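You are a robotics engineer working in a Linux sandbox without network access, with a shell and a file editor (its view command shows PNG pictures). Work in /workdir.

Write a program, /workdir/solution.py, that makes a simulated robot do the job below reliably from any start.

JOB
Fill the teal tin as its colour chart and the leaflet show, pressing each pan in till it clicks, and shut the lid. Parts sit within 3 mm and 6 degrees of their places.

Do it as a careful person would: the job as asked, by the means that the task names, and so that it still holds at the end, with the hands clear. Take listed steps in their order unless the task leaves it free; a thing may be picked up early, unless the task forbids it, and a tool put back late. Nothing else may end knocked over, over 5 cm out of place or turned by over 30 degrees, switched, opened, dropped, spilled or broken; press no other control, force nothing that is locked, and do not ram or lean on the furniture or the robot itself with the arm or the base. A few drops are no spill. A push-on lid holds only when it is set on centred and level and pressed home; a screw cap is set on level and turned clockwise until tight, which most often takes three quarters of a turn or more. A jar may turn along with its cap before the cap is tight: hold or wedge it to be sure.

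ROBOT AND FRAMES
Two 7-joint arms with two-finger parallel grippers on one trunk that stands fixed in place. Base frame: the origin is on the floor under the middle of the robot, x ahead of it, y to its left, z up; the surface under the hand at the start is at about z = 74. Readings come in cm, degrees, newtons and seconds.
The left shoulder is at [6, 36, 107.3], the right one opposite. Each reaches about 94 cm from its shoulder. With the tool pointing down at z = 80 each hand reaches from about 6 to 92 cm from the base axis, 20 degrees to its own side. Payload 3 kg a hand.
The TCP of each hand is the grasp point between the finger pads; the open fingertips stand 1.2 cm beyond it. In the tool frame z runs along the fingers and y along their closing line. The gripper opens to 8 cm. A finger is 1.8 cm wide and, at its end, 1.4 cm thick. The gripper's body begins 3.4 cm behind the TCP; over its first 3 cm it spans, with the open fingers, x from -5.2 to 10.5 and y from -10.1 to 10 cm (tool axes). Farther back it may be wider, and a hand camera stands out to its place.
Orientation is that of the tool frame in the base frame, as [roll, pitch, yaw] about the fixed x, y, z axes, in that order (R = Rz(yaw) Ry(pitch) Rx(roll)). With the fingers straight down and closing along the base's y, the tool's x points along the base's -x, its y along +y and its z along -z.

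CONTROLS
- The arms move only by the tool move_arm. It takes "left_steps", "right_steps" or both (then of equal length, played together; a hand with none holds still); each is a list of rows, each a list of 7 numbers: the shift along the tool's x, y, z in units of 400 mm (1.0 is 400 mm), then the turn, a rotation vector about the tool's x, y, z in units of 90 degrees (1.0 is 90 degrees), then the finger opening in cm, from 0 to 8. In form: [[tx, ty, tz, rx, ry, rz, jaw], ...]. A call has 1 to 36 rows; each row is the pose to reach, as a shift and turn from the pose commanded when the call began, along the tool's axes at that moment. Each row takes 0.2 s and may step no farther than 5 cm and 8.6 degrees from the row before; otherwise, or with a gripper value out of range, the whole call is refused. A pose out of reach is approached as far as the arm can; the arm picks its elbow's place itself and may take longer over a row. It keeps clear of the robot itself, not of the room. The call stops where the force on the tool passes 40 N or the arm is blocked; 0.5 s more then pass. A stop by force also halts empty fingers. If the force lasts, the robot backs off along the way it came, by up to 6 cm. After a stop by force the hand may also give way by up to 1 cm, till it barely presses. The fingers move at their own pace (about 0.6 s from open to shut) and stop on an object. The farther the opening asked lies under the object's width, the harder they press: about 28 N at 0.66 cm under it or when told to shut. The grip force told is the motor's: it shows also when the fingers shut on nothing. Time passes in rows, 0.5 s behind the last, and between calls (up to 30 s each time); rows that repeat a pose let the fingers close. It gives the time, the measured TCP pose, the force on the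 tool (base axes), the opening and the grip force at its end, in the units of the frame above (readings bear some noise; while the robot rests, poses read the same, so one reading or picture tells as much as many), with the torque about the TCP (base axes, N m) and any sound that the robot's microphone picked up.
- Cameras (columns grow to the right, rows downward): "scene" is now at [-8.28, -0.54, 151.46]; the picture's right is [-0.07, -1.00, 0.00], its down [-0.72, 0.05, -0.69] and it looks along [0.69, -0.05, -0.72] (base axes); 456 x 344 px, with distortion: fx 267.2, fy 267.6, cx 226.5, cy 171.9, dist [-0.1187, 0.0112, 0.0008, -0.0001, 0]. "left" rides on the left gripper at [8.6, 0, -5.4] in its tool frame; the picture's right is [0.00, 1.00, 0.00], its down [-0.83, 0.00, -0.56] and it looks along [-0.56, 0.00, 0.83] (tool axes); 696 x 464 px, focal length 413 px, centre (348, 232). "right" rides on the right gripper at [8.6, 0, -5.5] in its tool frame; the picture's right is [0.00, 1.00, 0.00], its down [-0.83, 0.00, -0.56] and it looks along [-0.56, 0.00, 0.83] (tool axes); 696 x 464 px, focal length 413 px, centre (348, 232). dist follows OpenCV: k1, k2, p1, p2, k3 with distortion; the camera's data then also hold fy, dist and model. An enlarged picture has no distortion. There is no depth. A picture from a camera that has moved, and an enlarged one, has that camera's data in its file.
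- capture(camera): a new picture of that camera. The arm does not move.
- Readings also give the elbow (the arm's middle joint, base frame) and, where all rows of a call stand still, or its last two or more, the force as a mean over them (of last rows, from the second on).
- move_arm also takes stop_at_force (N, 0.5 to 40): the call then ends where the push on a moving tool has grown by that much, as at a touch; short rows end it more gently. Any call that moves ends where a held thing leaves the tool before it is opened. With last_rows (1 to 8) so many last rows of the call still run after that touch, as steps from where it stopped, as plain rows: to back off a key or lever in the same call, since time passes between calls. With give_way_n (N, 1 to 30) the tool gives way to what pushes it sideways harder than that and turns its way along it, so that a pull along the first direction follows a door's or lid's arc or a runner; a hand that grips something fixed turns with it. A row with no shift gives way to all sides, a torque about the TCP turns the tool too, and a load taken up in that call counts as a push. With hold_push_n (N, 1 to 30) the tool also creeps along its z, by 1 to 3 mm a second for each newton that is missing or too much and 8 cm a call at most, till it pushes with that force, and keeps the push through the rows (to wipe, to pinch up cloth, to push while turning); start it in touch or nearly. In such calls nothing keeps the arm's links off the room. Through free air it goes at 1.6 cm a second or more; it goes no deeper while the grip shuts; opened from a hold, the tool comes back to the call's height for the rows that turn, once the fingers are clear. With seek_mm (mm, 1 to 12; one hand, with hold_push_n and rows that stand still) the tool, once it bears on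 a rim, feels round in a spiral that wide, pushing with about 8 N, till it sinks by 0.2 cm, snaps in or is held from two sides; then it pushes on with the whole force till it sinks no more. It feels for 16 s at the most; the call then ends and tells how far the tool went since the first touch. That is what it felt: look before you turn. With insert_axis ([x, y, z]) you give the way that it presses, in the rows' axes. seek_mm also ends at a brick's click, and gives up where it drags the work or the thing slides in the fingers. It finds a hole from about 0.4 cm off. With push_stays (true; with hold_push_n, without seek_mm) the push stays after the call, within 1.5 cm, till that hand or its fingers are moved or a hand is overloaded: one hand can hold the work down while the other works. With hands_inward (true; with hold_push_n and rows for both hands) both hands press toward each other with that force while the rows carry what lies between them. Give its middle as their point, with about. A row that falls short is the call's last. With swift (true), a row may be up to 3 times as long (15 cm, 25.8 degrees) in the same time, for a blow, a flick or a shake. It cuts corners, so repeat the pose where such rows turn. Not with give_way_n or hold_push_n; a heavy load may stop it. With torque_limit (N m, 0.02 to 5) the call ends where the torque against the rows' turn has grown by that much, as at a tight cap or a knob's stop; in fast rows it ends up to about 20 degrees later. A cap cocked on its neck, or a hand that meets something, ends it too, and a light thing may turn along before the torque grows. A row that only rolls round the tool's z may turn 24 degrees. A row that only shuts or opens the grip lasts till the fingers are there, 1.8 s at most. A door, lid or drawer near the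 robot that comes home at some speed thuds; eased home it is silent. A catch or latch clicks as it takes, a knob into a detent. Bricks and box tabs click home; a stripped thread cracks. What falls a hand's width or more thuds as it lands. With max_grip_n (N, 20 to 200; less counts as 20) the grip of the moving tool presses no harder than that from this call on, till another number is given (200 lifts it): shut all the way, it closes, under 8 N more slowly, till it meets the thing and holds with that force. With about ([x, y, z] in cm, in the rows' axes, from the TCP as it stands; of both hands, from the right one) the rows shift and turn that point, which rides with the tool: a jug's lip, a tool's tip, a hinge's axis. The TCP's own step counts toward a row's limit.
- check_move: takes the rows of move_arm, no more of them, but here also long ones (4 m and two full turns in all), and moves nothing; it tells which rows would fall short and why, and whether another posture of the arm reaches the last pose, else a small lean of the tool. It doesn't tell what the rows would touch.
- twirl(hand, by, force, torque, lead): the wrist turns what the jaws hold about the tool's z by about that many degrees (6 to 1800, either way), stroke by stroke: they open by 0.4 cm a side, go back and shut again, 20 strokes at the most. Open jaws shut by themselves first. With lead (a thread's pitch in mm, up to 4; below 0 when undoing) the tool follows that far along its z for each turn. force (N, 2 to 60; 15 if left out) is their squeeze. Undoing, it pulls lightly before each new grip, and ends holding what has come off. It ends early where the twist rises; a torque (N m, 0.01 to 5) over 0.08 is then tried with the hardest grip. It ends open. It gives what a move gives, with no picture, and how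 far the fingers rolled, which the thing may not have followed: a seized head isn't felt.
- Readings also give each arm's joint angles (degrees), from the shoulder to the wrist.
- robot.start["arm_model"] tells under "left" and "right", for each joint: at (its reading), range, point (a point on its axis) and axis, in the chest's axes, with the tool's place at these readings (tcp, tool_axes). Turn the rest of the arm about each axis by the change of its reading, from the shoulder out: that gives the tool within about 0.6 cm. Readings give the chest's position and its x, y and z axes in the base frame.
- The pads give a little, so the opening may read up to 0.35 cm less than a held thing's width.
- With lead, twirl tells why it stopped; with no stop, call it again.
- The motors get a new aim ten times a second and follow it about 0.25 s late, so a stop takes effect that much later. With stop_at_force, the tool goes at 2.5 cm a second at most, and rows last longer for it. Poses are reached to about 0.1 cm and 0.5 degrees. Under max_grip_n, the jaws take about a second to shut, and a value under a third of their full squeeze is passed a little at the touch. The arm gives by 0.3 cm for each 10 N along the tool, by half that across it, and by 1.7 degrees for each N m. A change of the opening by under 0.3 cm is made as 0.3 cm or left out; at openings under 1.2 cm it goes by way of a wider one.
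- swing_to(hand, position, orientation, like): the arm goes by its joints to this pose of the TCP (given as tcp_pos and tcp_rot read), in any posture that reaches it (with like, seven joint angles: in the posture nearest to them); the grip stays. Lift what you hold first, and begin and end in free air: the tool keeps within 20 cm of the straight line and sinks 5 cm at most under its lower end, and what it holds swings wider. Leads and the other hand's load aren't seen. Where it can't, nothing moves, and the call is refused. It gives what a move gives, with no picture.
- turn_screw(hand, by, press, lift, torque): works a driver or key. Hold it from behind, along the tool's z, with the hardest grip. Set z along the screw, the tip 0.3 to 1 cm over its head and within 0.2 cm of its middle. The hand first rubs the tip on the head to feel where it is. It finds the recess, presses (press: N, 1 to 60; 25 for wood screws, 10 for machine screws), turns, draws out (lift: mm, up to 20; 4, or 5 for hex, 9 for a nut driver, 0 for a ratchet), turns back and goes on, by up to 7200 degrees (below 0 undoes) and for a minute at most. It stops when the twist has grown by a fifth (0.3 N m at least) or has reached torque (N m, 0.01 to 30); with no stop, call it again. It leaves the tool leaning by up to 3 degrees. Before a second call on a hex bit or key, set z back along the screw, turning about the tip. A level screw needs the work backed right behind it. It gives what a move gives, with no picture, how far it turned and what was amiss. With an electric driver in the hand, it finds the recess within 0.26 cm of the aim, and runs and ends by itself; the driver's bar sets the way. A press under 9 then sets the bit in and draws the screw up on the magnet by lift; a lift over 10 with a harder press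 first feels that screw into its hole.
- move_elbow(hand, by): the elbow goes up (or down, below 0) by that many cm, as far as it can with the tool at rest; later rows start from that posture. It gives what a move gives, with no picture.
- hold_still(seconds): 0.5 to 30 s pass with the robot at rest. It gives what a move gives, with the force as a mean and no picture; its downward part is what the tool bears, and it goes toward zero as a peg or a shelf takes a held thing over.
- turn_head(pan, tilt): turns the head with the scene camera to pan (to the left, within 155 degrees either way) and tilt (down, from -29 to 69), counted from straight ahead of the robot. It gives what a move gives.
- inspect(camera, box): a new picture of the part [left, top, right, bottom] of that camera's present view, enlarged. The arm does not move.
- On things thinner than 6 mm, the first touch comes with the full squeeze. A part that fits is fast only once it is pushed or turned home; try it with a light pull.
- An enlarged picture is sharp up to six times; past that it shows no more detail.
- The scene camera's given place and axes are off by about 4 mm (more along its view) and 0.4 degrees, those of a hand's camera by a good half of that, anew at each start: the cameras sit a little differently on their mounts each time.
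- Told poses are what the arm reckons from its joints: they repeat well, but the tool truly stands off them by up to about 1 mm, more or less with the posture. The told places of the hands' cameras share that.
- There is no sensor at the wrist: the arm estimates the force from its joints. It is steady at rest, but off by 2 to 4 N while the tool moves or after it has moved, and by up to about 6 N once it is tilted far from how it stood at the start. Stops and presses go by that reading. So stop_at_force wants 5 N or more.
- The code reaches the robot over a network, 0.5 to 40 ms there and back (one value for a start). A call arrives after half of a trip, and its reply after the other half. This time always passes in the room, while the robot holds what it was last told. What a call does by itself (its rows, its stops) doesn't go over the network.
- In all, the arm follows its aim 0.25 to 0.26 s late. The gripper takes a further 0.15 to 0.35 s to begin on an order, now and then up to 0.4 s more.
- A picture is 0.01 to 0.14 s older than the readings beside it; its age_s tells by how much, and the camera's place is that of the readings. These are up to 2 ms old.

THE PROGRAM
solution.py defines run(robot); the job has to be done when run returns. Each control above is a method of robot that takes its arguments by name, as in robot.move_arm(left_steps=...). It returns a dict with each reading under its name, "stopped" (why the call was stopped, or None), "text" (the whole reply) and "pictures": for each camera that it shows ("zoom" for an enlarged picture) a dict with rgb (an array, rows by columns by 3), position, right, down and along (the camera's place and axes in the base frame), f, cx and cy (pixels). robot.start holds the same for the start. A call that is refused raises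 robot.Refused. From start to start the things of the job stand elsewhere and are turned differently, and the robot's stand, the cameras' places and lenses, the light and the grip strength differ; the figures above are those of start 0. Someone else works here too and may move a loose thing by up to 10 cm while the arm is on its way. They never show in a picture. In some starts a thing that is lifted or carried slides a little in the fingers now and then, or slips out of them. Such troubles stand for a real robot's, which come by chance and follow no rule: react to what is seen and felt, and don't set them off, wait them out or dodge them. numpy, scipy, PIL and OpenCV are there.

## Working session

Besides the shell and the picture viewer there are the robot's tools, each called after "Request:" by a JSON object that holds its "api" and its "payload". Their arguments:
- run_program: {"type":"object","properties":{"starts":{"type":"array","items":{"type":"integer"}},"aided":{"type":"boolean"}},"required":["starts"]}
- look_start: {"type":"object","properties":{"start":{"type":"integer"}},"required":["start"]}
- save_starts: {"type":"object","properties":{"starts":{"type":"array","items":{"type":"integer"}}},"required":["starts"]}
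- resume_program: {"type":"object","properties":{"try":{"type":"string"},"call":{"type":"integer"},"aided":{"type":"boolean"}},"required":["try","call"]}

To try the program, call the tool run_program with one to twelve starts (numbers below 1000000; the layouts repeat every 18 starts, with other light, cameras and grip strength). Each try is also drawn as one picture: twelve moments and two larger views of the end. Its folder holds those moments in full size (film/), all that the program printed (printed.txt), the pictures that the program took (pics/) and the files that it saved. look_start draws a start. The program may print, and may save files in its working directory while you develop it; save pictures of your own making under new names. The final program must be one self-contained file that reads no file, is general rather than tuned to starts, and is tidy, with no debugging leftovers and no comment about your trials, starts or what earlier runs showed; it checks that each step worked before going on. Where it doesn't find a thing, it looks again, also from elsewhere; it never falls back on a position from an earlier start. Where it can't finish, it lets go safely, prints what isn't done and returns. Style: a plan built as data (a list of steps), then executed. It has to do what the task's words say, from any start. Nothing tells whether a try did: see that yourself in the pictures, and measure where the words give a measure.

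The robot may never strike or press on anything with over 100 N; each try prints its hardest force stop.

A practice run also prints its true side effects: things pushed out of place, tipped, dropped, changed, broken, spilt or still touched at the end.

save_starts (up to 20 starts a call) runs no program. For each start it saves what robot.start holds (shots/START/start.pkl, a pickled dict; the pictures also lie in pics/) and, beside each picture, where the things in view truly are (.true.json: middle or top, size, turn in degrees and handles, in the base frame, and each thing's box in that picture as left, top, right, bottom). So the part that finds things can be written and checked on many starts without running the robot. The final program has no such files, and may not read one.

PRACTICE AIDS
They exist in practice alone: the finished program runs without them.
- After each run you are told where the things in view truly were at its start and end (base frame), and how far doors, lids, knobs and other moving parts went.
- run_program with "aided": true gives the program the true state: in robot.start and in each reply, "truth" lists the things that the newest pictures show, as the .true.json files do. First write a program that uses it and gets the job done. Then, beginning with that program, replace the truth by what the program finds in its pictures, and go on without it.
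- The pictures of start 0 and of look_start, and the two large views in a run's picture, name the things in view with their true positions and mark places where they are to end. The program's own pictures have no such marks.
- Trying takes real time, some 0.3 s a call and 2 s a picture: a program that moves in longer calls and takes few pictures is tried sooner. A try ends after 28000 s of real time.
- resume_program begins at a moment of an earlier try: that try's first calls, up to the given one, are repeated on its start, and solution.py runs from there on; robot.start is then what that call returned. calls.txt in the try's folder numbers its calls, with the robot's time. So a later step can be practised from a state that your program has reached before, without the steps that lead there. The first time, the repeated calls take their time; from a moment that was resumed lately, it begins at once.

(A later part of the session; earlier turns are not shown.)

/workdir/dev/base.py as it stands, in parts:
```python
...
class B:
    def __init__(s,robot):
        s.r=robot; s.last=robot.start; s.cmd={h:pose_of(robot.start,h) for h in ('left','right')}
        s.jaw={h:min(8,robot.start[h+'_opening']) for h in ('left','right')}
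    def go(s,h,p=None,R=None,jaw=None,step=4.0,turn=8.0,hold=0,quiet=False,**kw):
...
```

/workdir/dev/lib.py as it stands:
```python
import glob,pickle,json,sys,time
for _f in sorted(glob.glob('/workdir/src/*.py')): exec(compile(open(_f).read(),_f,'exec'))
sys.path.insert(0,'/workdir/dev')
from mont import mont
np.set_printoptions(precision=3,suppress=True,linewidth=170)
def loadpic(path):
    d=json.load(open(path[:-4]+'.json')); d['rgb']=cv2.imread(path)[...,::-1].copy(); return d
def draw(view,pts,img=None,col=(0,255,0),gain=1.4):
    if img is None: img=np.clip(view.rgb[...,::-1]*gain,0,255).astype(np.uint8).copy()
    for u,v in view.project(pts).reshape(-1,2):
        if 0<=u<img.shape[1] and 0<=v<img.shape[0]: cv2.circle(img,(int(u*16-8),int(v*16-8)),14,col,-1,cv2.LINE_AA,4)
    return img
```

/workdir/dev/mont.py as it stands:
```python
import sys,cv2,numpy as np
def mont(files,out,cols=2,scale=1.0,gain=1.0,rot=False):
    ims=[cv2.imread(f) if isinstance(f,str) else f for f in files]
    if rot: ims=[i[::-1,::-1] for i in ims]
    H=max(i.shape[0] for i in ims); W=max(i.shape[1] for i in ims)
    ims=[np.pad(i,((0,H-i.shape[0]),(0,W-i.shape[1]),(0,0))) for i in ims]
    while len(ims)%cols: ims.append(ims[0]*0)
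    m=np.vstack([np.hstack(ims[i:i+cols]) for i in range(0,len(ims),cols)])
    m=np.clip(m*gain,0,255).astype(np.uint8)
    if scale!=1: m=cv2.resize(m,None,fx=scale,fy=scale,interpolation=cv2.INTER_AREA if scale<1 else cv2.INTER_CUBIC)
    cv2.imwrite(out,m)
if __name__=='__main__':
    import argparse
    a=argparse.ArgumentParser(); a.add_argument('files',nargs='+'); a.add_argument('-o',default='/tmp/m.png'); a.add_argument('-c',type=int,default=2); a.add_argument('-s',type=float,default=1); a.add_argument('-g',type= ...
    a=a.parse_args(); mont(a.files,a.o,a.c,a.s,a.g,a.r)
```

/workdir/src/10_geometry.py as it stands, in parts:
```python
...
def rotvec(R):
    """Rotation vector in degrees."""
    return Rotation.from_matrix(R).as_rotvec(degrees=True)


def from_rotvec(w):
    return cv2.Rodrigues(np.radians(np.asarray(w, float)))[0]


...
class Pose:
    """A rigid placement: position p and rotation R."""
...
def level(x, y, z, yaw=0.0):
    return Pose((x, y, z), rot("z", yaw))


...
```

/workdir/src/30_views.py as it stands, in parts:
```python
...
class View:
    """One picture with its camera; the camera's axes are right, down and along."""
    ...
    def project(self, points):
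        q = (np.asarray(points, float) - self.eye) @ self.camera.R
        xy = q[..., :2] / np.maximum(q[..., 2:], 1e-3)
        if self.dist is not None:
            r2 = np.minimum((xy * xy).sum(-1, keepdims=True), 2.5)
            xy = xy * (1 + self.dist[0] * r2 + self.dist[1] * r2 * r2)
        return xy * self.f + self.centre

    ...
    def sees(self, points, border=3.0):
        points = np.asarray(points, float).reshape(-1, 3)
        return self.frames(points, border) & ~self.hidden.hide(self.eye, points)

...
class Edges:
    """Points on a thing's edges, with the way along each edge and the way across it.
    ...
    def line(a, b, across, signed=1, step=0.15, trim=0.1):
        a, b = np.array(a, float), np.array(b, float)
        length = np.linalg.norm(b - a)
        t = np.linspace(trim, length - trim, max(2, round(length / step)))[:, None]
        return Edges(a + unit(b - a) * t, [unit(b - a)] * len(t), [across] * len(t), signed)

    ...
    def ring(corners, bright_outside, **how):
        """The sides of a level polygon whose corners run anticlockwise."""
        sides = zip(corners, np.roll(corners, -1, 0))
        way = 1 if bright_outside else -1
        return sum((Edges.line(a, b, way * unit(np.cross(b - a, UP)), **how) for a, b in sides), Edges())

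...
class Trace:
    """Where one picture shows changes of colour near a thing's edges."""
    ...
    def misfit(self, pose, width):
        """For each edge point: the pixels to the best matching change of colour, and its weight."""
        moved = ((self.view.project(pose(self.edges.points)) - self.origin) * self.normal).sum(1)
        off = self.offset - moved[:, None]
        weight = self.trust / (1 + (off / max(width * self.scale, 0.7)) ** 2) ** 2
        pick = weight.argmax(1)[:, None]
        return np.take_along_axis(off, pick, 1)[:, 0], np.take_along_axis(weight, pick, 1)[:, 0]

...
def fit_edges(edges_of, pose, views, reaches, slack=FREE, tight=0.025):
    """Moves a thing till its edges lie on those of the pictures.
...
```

```bash
cd /workdir; cat > /tmp/a.py <<'E'
import sys; sys.path.insert(0,'/workdir/dev')
from lib import *
from scipy.optimize import least_squares
def rect(cx,cy,w,h,z): return np.array([[cx-w/2,cy-h/2,z],[cx+w/2,cy-h/2,z],[cx+w/2,cy+h/2,z],[cx-w/2,cy+h/2,z]])
E=Edges()
for sgn in (1,-1):
    for i in range(6): E+=Edges.ring(rect(-9.2+i*2.7,sgn*3.5,2.3,3.5,0),True,step=0.3)
E+=Edges.ring(rect(8.5,-3.5,2.9,3.5,0),True,step=0.3)
RES={}
for s in (1,4,17):
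    t,S=pickle.load(open(f'runs/006_start{s}/calib.pkl','rb'))
    for hand in ('right','left'):
        obs=[];mounts=[]
        for tag,h,r,p in S:
            if h!=hand: continue
            v=View(p)
            T=Pose(r[h+'_tcp_pos'],Rotation.from_euler('xyz',r[h+'_tcp_rot'],degrees=True).as_matrix())
            mounts.append(T.inv()@v.told)
            if tag!='tin': continue
            f=fit_edges(lambda p,v:E,level(*t['centre'][:2],74.8,t['yaw']),[v],[0.7,0.3,0.1,0.05])
            if f.score>0.9: obs.append((v.told,v.told.inv()@f.pose))
        def res(x):
            X=Pose(x[:3],from_rotvec(x[3:6])); W=level(*x[6:10]); out=[]
            for C,O in obs:
                Q=C@X@O; out+= [*(Q.p-W.p)/0.04,*rotvec(Q.R@W.R.T)/0.08]
            return np.array(out)
        sol=least_squares(res,np.r_[np.zeros(6),t['centre'],t['yaw']])
        r=sol.fun.reshape(-1,6)
        M=Pose(np.mean([m.p for m in mounts],0),Rotation.from_matrix([m.R for m in mounts]).mean().as_matrix())
        X=Pose(sol.x[:3],from_rotvec(sol.x[3:6]))
        print(s,hand,len(obs),'X',sol.x[:6],'tin',sol.x[6:],t['centre'],'rms',r[:,:3].std(0)*.04,r[:,3:].std(0)*.08,'told',M.p,np.std([m.p for m in mounts],0),rotvec(M.R),'true',(M@X).p)
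        RES[s,hand]=(M.p,M.R,(M@X).p,(M@X).R)
pickle.dump(RES,open('dev/he.pkl','wb'))
t,S=pickle.load(open(f'runs/006_start1/calib.pkl','rb'))
mont([p['rgb'][...,::-1] for tag,h,r,p in S if tag=='fingerz' and h=='right'][:6],'/tmp/m1.png',2,gain=1.6)
E
python3 /tmp/a.py
```

```text
1 right 9 X [-0.011 -0.132 -0.348 -0.072 -0.25   0.348] tin [ 56.62   -0.689  74.767 -91.579] [56.6, -0.7, 74.8] rms [0.014 0.013 0.032] [0.06  0.032 0.023] told [ 8.583  0.02  -5.492] [0.016 0.009 0.015] [-26.771 -26.889  87.145] true [ 8.888  0.01  -5.705]
1 left 9 X [-0.135 -0.091 -0.152  0.14  -0.06  -0.013] tin [ 56.744  -0.663  74.643 -91.553] [56.6, -0.7, 74.8] rms [0.015 0.009 0.034] [0.055 0.037 0.015] told [ 8.497  0.009 -5.395] [0.044 0.047 0.028] [-26.793 -26.877  87.155] true [ 8.658 -0.126 -5.47 ]
4 right 9 X [-0.253 -0.008 -0.115 -0.199 -0.189  0.032] tin [ 62.256  -4.217  74.812 -89.178] [62.3, -4.2, 74.8] rms [0.016 0.009 0.017] [0.067 0.021 0.012] told [ 8.548 -0.019 -5.499] [0.025 0.014 0.014] [-26.766 -26.725  87.063] true [ 8.62  -0.272 -5.59 ]
4 left 9 X [ 0.057 -0.11   0.111 -0.06   0.035 -0.029] tin [ 62.132  -4.122  74.637 -89.321] [62.3, -4.2, 74.8] rms [0.017 0.019 0.021] [0.075 0.039 0.015] told [ 8.68   0.034 -5.325] [0.049 0.07  0.025] [-26.746 -26.734  87.047] true [ 8.709  0.091 -5.171]
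17 right 9 X [-0.203 -0.23   0.057  0.202  0.085 -0.074] tin [ 62.262  -5.513  74.787 -89.887] [62.3, -5.5, 74.8] rms [0.007 0.016 0.041] [0.075 0.047 0.03 ] told [ 8.596  0.025 -5.499] [0.023 0.019 0.008] [-26.686 -26.886  87.077] true [ 8.754 -0.178 -5.323]
17 left 9 X [-0.135  0.125 -0.429 -0.151 -0.042 -0.04 ] tin [ 62.349  -5.405  74.581 -90.03 ] [62.3, -5.5, 74.8] rms [0.017 0.013 0.04 ] [0.142 0.06  0.022] told [ 8.478  0.059 -5.347] [0.06  0.047 0.028] [-26.723 -26.864  87.038] true [ 8.616 -0.076 -5.771]
```

View /tmp/m1.png

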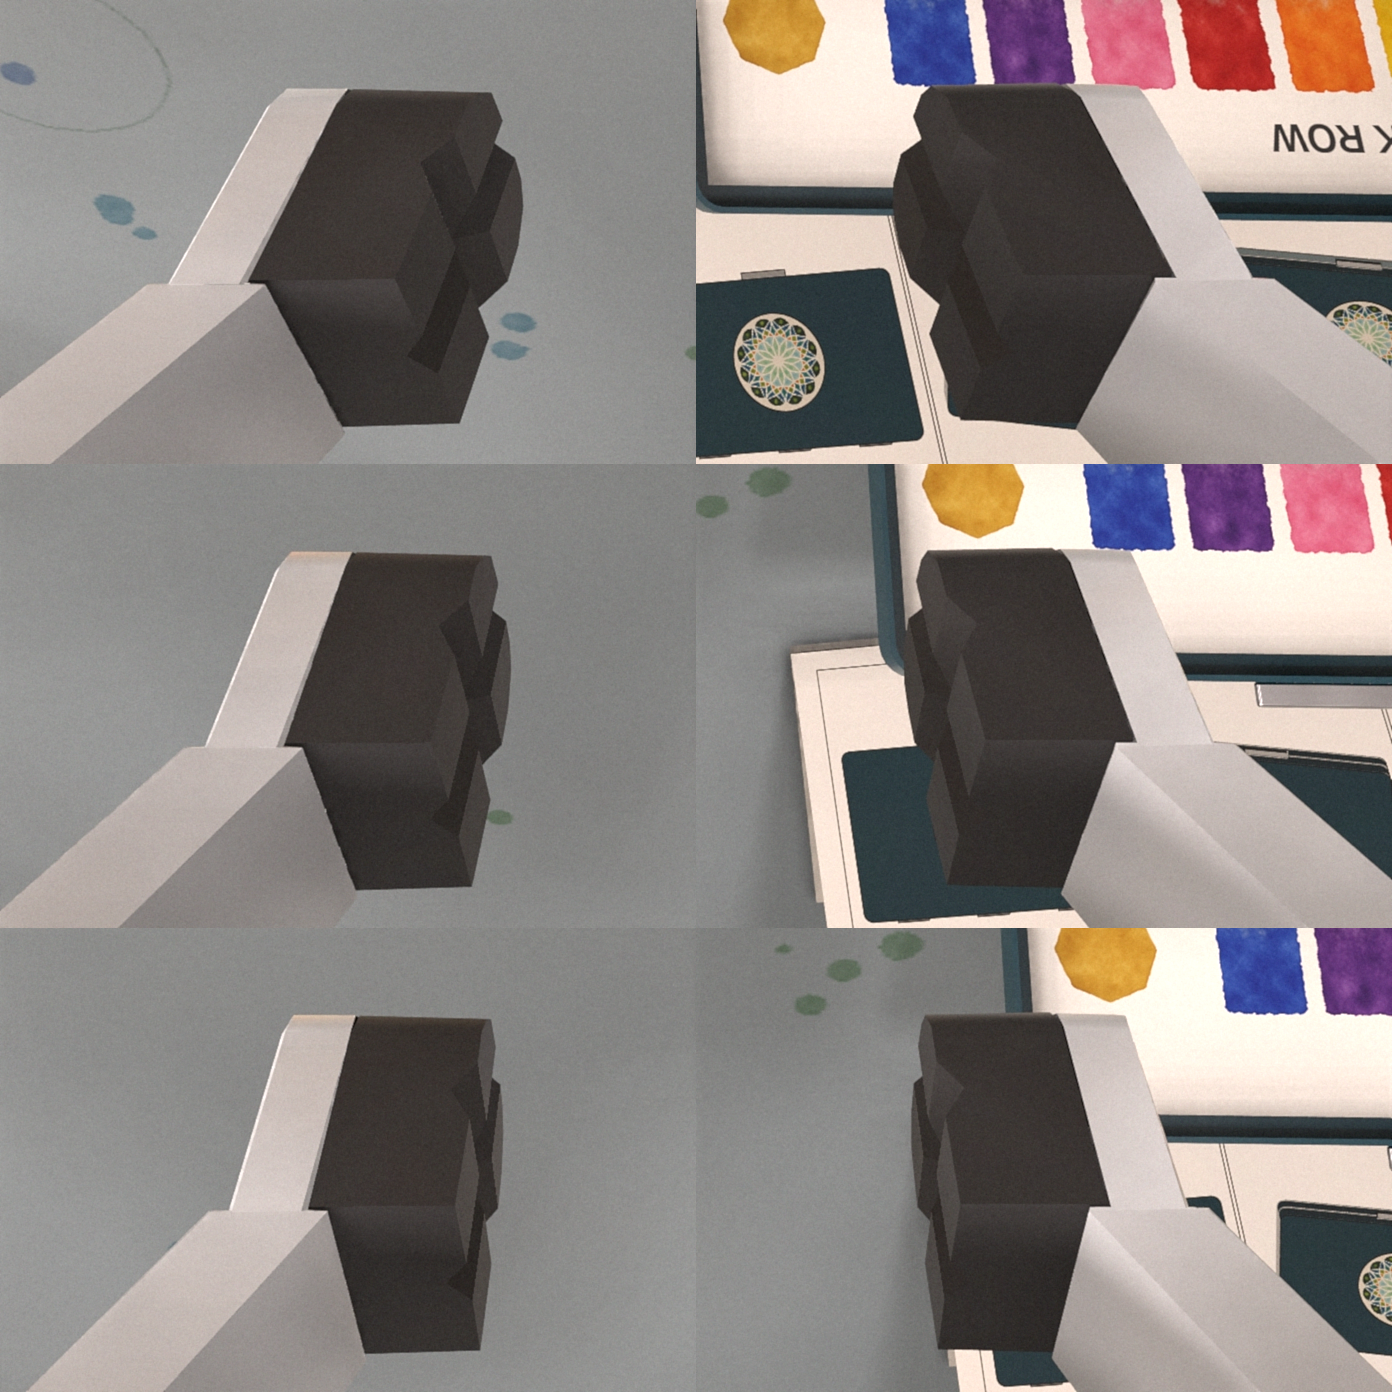

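```bash
cd /workdir; cat > /tmp/a.py <<'E'
import sys; sys.path.insert(0,'/workdir/dev')
from lib import *
from scipy.optimize import least_squares
def rect(cx,cy,w,h,z): return np.array([[cx-w/2,cy-h/2,z],[cx+w/2,cy-h/2,z],[cx+w/2,cy+h/2,z],[cx-w/2,cy+h/2,z]])
E=Edges()
for sgn in (1,-1):
    for i in range(6): E+=Edges.ring(rect(-9.2+i*2.7,sgn*3.5,2.3,3.5,0),True,step=0.3)
E+=Edges.ring(rect(8.5,-3.5,2.9,3.5,0),True,step=0.3)
RES={}
for s in (1,4,17):
    t,S=pickle.load(open(f'runs/006_start{s}/calib.pkl','rb'))
    for hand in ('right','left'):
        obs=[];ds=[];Rs=[]
        for tag,h,r,p in S:
            if h!=hand or tag=='fingerz': continue
            v=View(p)
            T=Pose(r[h+'_tcp_pos'],Rotation.from_euler('xyz',r[h+'_tcp_rot'],degrees=True).as_matrix())
            ds.append(v.told.p-T([8.58,0,-5.5])); Rs.append(T.R.T@v.told.R)
        MR=Rotation.from_matrix(Rs).mean().as_matrix()
        print(s,hand,'d mean',np.mean(ds,0),'std',np.std(ds,0), MR[:,2],MR[:,0],np.std([rotvec(R@MR.T) for R in Rs],0))
        for tag,h,r,p in S:
            if h!=hand or tag!='tin': continue
            v=View(p)
            T=Pose(r[h+'_tcp_pos'],v.told.R@MR.T)
            f=fit_edges(lambda p,v:E,level(*t['centre'][:2],74.8,t['yaw']),[v],[0.7,0.3,0.1,0.05])
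            if f.score>0.9: obs.append((T@Pose([8.58,0,-5.5],MR),v.told.inv()@f.pose))
        def res(x):
            X=Pose(x[:3],from_rotvec(x[3:6])); W=level(*x[6:10]); out=[]
            for C,O in obs:
                Q=C@X@O; out+= [*(Q.p-W.p)/0.04,*rotvec(Q.R@W.R.T)/0.08]
            return np.array(out)
        sol=least_squares(res,np.r_[np.zeros(6),t['centre'],t['yaw']])
        r=sol.fun.reshape(-1,6)
        M=Pose([8.58,0,-5.5],MR)@Pose(sol.x[:3],from_rotvec(sol.x[3:6]))
        print('   X',sol.x[:6],'tin',sol.x[6:],t['centre'],'rms',r[:,:3].std(0)*.04,r[:,3:].std(0)*.08,M.p)
        RES[s,hand]=(M.p,M.R)
pickle.dump(RES,open('dev/he.pkl','wb'))
for s in range(18):
    r=pickle.load(open(f'shots/{s}/start.pkl','rb')); o=[]
    for h in ('left','right'):
        T=Pose(r[h+'_tcp_pos'],Rotation.from_euler('xyz',r[h+'_tcp_rot'],degrees=True).as_matrix())
        C=T.inv()@View(r['pictures'][h]).told; o+=[C.p,C.R[:,2]]
    if s<6: print(s,*o)
E
python3 /tmp/a.py
```

```text
1 right d mean [-0.006  0.023 -0.012] std [0.013 0.011 0.015] [-0.563 -0.001  0.827] [-0.002  1.     0.001] [0.043 0.034 0.023]
   X [-0.008 -0.148 -0.314 -0.073 -0.25   0.348] tin [ 56.624  -0.707  74.748 -91.578] [56.6, -0.7, 74.8] rms [0.016 0.013 0.029] [0.06  0.032 0.023] [ 8.879 -0.007 -5.676]
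1 left d mean [ 0.104  0.011 -0.12 ] std [0.015 0.014 0.027] [-0.563 -0.001  0.827] [-0.002  1.     0.   ] [0.024 0.026 0.025]
   X [-0.127 -0.105 -0.124  0.14  -0.054 -0.02 ] tin [ 56.642  -0.676  74.746 -91.544] [56.6, -0.7, 74.8] rms [0.008 0.012 0.022] [0.056 0.037 0.015] [ 8.737 -0.127 -5.544]
4 right d mean [ 0.029 -0.032  0.003] std [0.015 0.022 0.013] [-0.561  0.001  0.828] [ 0.  1. -0.] [0.045 0.043 0.025]
   X [-0.253  0.01  -0.102 -0.201 -0.198  0.042] tin [ 62.252  -4.174  74.802 -89.191] [62.3, -4.2, 74.8] rms [0.012 0.015 0.013] [0.068 0.02  0.012] [ 8.629 -0.253 -5.589]
4 left d mean [-0.127  0.046 -0.171] std [0.017 0.018 0.016] [-0.561  0.     0.827] [0.001 1.    0.   ] [0.046 0.045 0.023]
   X [ 0.055 -0.106  0.154 -0.059  0.037 -0.031] tin [ 62.281  -4.169  74.766 -89.318] [62.3, -4.2, 74.8] rms [0.009 0.016 0.025] [0.075 0.039 0.015] [ 8.581  0.055 -5.313]
17 right d mean [-0.02   0.022  0.001] std [0.018 0.018 0.012] [-0.562 -0.002  0.827] [-0.001  1.     0.002] [0.058 0.074 0.031]
   X [-0.185 -0.255  0.12   0.204  0.073 -0.059] tin [ 62.286  -5.51   74.723 -89.906] [62.3, -5.5, 74.8] rms [0.013 0.018 0.023] [0.074 0.046 0.03 ] [ 8.723 -0.185 -5.258]
17 left d mean [ 0.118  0.064 -0.146] std [0.021 0.019 0.022] [-0.562 -0.001  0.827] [0.    1.    0.001] [0.045 0.084 0.045]
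   X [-0.135  0.138 -0.401 -0.15  -0.053 -0.027] tin [ 62.249  -5.467  74.697 -90.047] [62.3, -5.5, 74.8] rms [0.018 0.016 0.032] [0.141 0.06  0.022] [ 8.692 -0.134 -5.909]
0 [ 8.569  0.1   -5.385] [-0.563 -0.     0.827] [ 8.58 -0.01 -5.48] [-0.562 -0.001  0.827]
1 [ 8.46   0.025 -5.38 ] [-0.563 -0.002  0.827] [ 8.58   0.005 -5.52 ] [-0.563 -0.002  0.827]
2 [ 8.521 -0.08  -5.375] [-0.563 -0.001  0.826] [ 8.56  0.02 -5.51] [-0.562 -0.     0.827]
3 [ 8.46  0.05 -5.37] [-0.563  0.     0.827] [ 8.59 -0.   -5.51] [-0.563 -0.001  0.826]
4 [ 8.701  0.02  -5.365] [-0.561  0.     0.828] [ 8.56 -0.03 -5.5 ] [-0.561  0.     0.828]
5 [ 8.5  -0.09 -5.39] [-0.563  0.     0.827] [ 8.55  0.01 -5.48] [-0.563  0.     0.827]
```

```bash
cd /workdir; cat > /tmp/a.py <<'E'
import sys; sys.path.insert(0,'/workdir/dev')
from lib import *
from scipy.optimize import least_squares
HE=pickle.load(open('dev/he.pkl','rb'))
V=[]
for s in (1,4,17):
    t,S=pickle.load(open(f'runs/006_start{s}/calib.pkl','rb'))
    for tag,h,r,p in S:
        if tag=='fingerz':
            v=View(p); v.camera=Pose(*HE[s,h]); v.eye=v.camera.p; V.append(((s,h),r[h+'_opening'],v))
# params per side: line1 (x,y at z=-0.4; x,y at z=0.8), tip (x,z), line3 (y,z at x=.6; y,z at x=-.6)
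q0=np.array([[0.88,0.95,0.88,0.95, 0.7,1.2, 0.85,-0.65,0.85,-0.65]]*2)
def model(q,o):
    E=Edges()
    for (a,b,c,d,e,f,g,h,i,j),s in zip(q,(-1,1)):
        y=lambda v:s*(o/2+v)
        E+=Edges.line((a,y(b),-0.4),(c,y(d),0.8),(0,s,0),step=0.1,trim=0)
        E+=Edges.line((e,y(0.25),f),(e,y(0.8),f),(0,0,1),step=0.07,trim=0,signed=0)
        E+=Edges.line((0.6,y(g),h),(-0.6,y(i),j),(0,s,0),step=0.1,trim=0)
    return E
keys=sorted(HE); x=np.r_[q0.ravel(),np.zeros(18)]
for reach in (0.25,0.1,0.05,0.03):
    data=[]
    for k,o,v in V:
        E=model(x[:20].reshape(2,10),o); P=Pose(x[20+3*keys.index(k):][:3])
        T=Trace(v,E,P,reach); seen=v.sees(E.at(P).points)
        off,w=T.misfit(P,reach*0.6); data.append((k,o,v,seen,T.origin+T.normal*off[:,None],T.normal,w))
    def res(x):
        out=[x[20:]/0.04*0.5,(x[:20]-q0.ravel())/0.3]
        for k,o,v,seen,uv,n,w in data:
            P=model(x[:20].reshape(2,10),o).points[seen]+x[20+3*keys.index(k):][:3]
            out.append(((v.project(P)-uv)*n).sum(1)*np.sqrt(w))
        return np.concatenate(out)
    s=least_squares(res,x,loss='soft_l1',f_scale=0.5,max_nfev=15); x=s.x
    print(reach,np.median(abs(s.fun[38:])))
print(x[:20].reshape(2,10)); print(keys); print(x[20:].reshape(6,3))
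mont([draw(v,model(x[:20].reshape(2,10),o).points+x[20+3*keys.index(k):][:3]) for k,o,v in (V[0],V[1],V[26],V[45])],'/tmp/m1.png')
E
python3 /tmp/a.py
```

```text
0.25 0.388262854577944
0.1 0.40933114593258013
0.05 0.39387868413604343
0.03 0.3886459087090782
[[ 0.923  0.954  0.911  0.96   0.869  0.974  0.817 -0.613  0.817 -0.614]
 [ 0.918  0.928  0.91   0.932  0.626  1.179  0.788 -0.617  0.788 -0.617]]
[(1, 'left'), (1, 'right'), (4, 'left'), (4, 'right'), (17, 'left'), (17, 'right')]
[[-0.009  0.014  0.001]
 [ 0.002  0.007 -0.006]
 [-0.008  0.011  0.053]
 [-0.002 -0.009 -0.036]
 [ 0.026 -0.004 -0.031]
 [ 0.008 -0.031  0.03 ]]
```

View /tmp/m1.png

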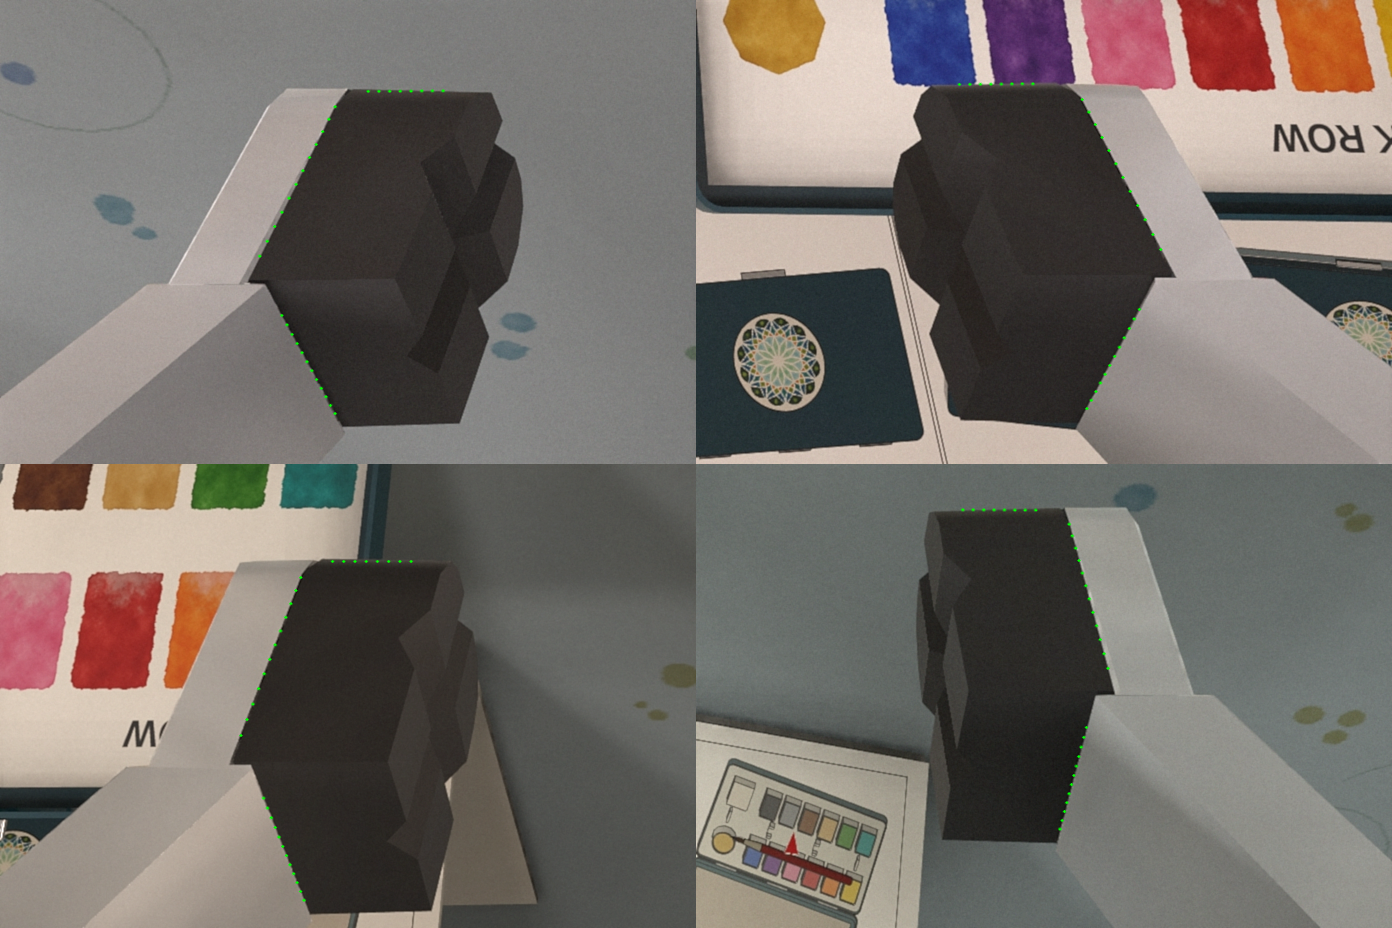

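```bash
cd /workdir; ls; ls src dev runs; cat src/00_head.py; cat src/10_geometry.py
```

```text
dev
pics
runs
shots
solution.py
src
start0
dev:
base.py
he.pkl
lib.py
mont.py
pr.sh

runs:
002_start0
003_start0
004_start0
005_start0
006_start1
006_start17
006_start4

src:
00_head.py
10_geometry.py
30_views.py
"""Fills the paint tin as its colour chart and the leaflet show, and shuts the lid.

Lengths are in cm, angles in degrees, forces in newtons.
"""
import itertools
import math
from collections import namedtuple

import cv2
import numpy as np
from scipy.optimize import linear_sum_assignment
from scipy.spatial.transform import Rotation


# ---------------------------------------------------------------- geometry

UP = np.array([0.0, 0.0, 1.0])


def rot(axis, degrees):
    """Rotation matrix about a named axis or a vector."""
    axis = np.eye(3)["xyz".index(axis)] if isinstance(axis, str) else unit(axis)
    return cv2.Rodrigues(axis * math.radians(degrees))[0]


def rotvec(R):
    """Rotation vector in degrees."""
    return Rotation.from_matrix(R).as_rotvec(degrees=True)


def from_rotvec(w):
    return cv2.Rodrigues(np.radians(np.asarray(w, float)))[0]


def unit(v):
    v = np.asarray(v, float)
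    return v / np.maximum(np.linalg.norm(v, axis=-1, keepdims=True), 1e-12)


def wrap(degrees, period=360.0):
    return (degrees + period / 2) % period - period / 2


def heading(v):
    return math.degrees(math.atan2(v[1], v[0]))


def angle_between(a, b):
    return math.degrees(math.acos(np.clip(unit(a) @ unit(b), -1, 1)))


def turn_onto(a, b):
    """The smallest rotation that takes direction a to direction b."""
    axis = np.cross(a, b)
    return rot(axis, angle_between(a, b)) if np.linalg.norm(axis) > 1e-9 else np.eye(3)


class Pose:
    """A rigid placement: position p and rotation R."""

    def __init__(self, p=(0, 0, 0), R=None):
        self.p = np.array(p, float)
        self.R = np.eye(3) if R is None else np.array(R, float)

    def __call__(self, points):
        return np.asarray(points, float) @ self.R.T + self.p

    def __matmul__(self, other):
        return Pose(self(other.p), self.R @ other.R)

    def inv(self):
        return Pose(-self.R.T @ self.p, self.R.T)

    def shifted(self, by):
        return Pose(self.p + by, self.R)

    def along(self, by):
        """Shifted along its own axes."""
        return Pose(self(by), self.R)

    def toward(self, other, share):
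        w = rotvec(other.R @ self.R.T)
        return Pose(self.p + share * (other.p - self.p), from_rotvec(share * w) @ self.R)

    def gap(self, other):
        """Distance and angle to another pose."""
        return np.linalg.norm(other.p - self.p), np.linalg.norm(rotvec(other.R @ self.R.T))

    @property
    def yaw(self):
        return heading(self.R[:, 0])

    @property
    def tilt(self):
        return angle_between(self.R[:, 2], UP)


def level(x, y, z, yaw=0.0):
    return Pose((x, y, z), rot("z", yaw))


class Boxes:
    """A set of oriented boxes: middles, axes and half sizes."""

    def __init__(self, c=(), R=(), h=()):
        self.c = np.array(c, float).reshape(-1, 3)
        self.R = np.array(R, float).reshape(-1, 3, 3)
        self.h = np.array(h, float).reshape(-1, 3)

    @staticmethod
    def spans(*boxes):
        """Axis-parallel boxes, each given as (x0, x1, y0, y1, z0, z1)."""
        b = np.array(boxes, float).reshape(-1, 3, 2)
        return Boxes(b.mean(2), [np.eye(3)] * len(b), abs(b[..., 1] - b[..., 0]) / 2)

    def __add__(self, other):
        return Boxes(*(np.concatenate(pair) for pair in zip((self.c, self.R, self.h), (other.c, other.R, other.h))))

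    def __len__(self):
        return len(self.c)

    def at(self, pose):
        return Boxes(pose(self.c), pose.R @ self.R, self.h)

    def grown(self, by):
        return Boxes(self.c, self.R, self.h + by)

    def distance(self, points):
        """From each point to the nearest box; below zero inside."""
        points = np.asarray(points, float).reshape(-1, 3)
        if not len(self):
            return np.full(len(points), np.inf)
        d = abs(np.einsum("pbi,bij->pbj", points[:, None] - self.c, self.R)) - self.h
        return (np.linalg.norm(np.maximum(d, 0), axis=2) + np.minimum(d.max(2), 0)).min(1)

    def clearance(self, other, far=3.0):
        """A lower bound of the gap to the other boxes, up to `far`; below zero where they overlap."""
        if not len(self) or not len(other):
            return far
        spread = [np.einsum("bij,bj->bi", abs(b.R), b.h) for b in (self, other)]
        apart = abs(self.c[:, None] - other.c) - spread[0][:, None] - spread[1]
        i, j = np.nonzero(apart.max(2) < far)
        if not len(i):
            return far
        A, B = self.R[i].transpose(0, 2, 1), other.R[j].transpose(0, 2, 1)
        axes = unit(np.concatenate([A, B, np.cross(A[:, :, None], B[:, None]).reshape(-1, 9, 3) + 1e-9], 1))
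        gaps = (abs(np.einsum("nai,ni->na", axes, other.c[j] - self.c[i]))
                - np.einsum("nak,nk->na", abs(axes @ self.R[i]), self.h[i])
                - np.einsum("nak,nk->na", abs(axes @ other.R[j]), other.h[j]))
        return min(far, float(gaps.max(1).min()))

    def hide(self, eye, points):
        """Which points lie behind or in a box, as seen from the eye."""
        if not len(self) or not len(points):
            return np.zeros(len(points), bool)
        start = np.einsum("bi,bij->bj", eye - self.c, self.R)
        way = np.einsum("pi,bij->pbj", points - eye, self.R)
        way = np.where(abs(way) < 1e-9, 1e-9, way)
        a, b = (-self.h - start) / way, (self.h - start) / way
        enter, leave = np.minimum(a, b).max(2), np.maximum(a, b).min(2)
        return ((enter < leave) & (enter < 1) & (leave > 0)).any(1)
```

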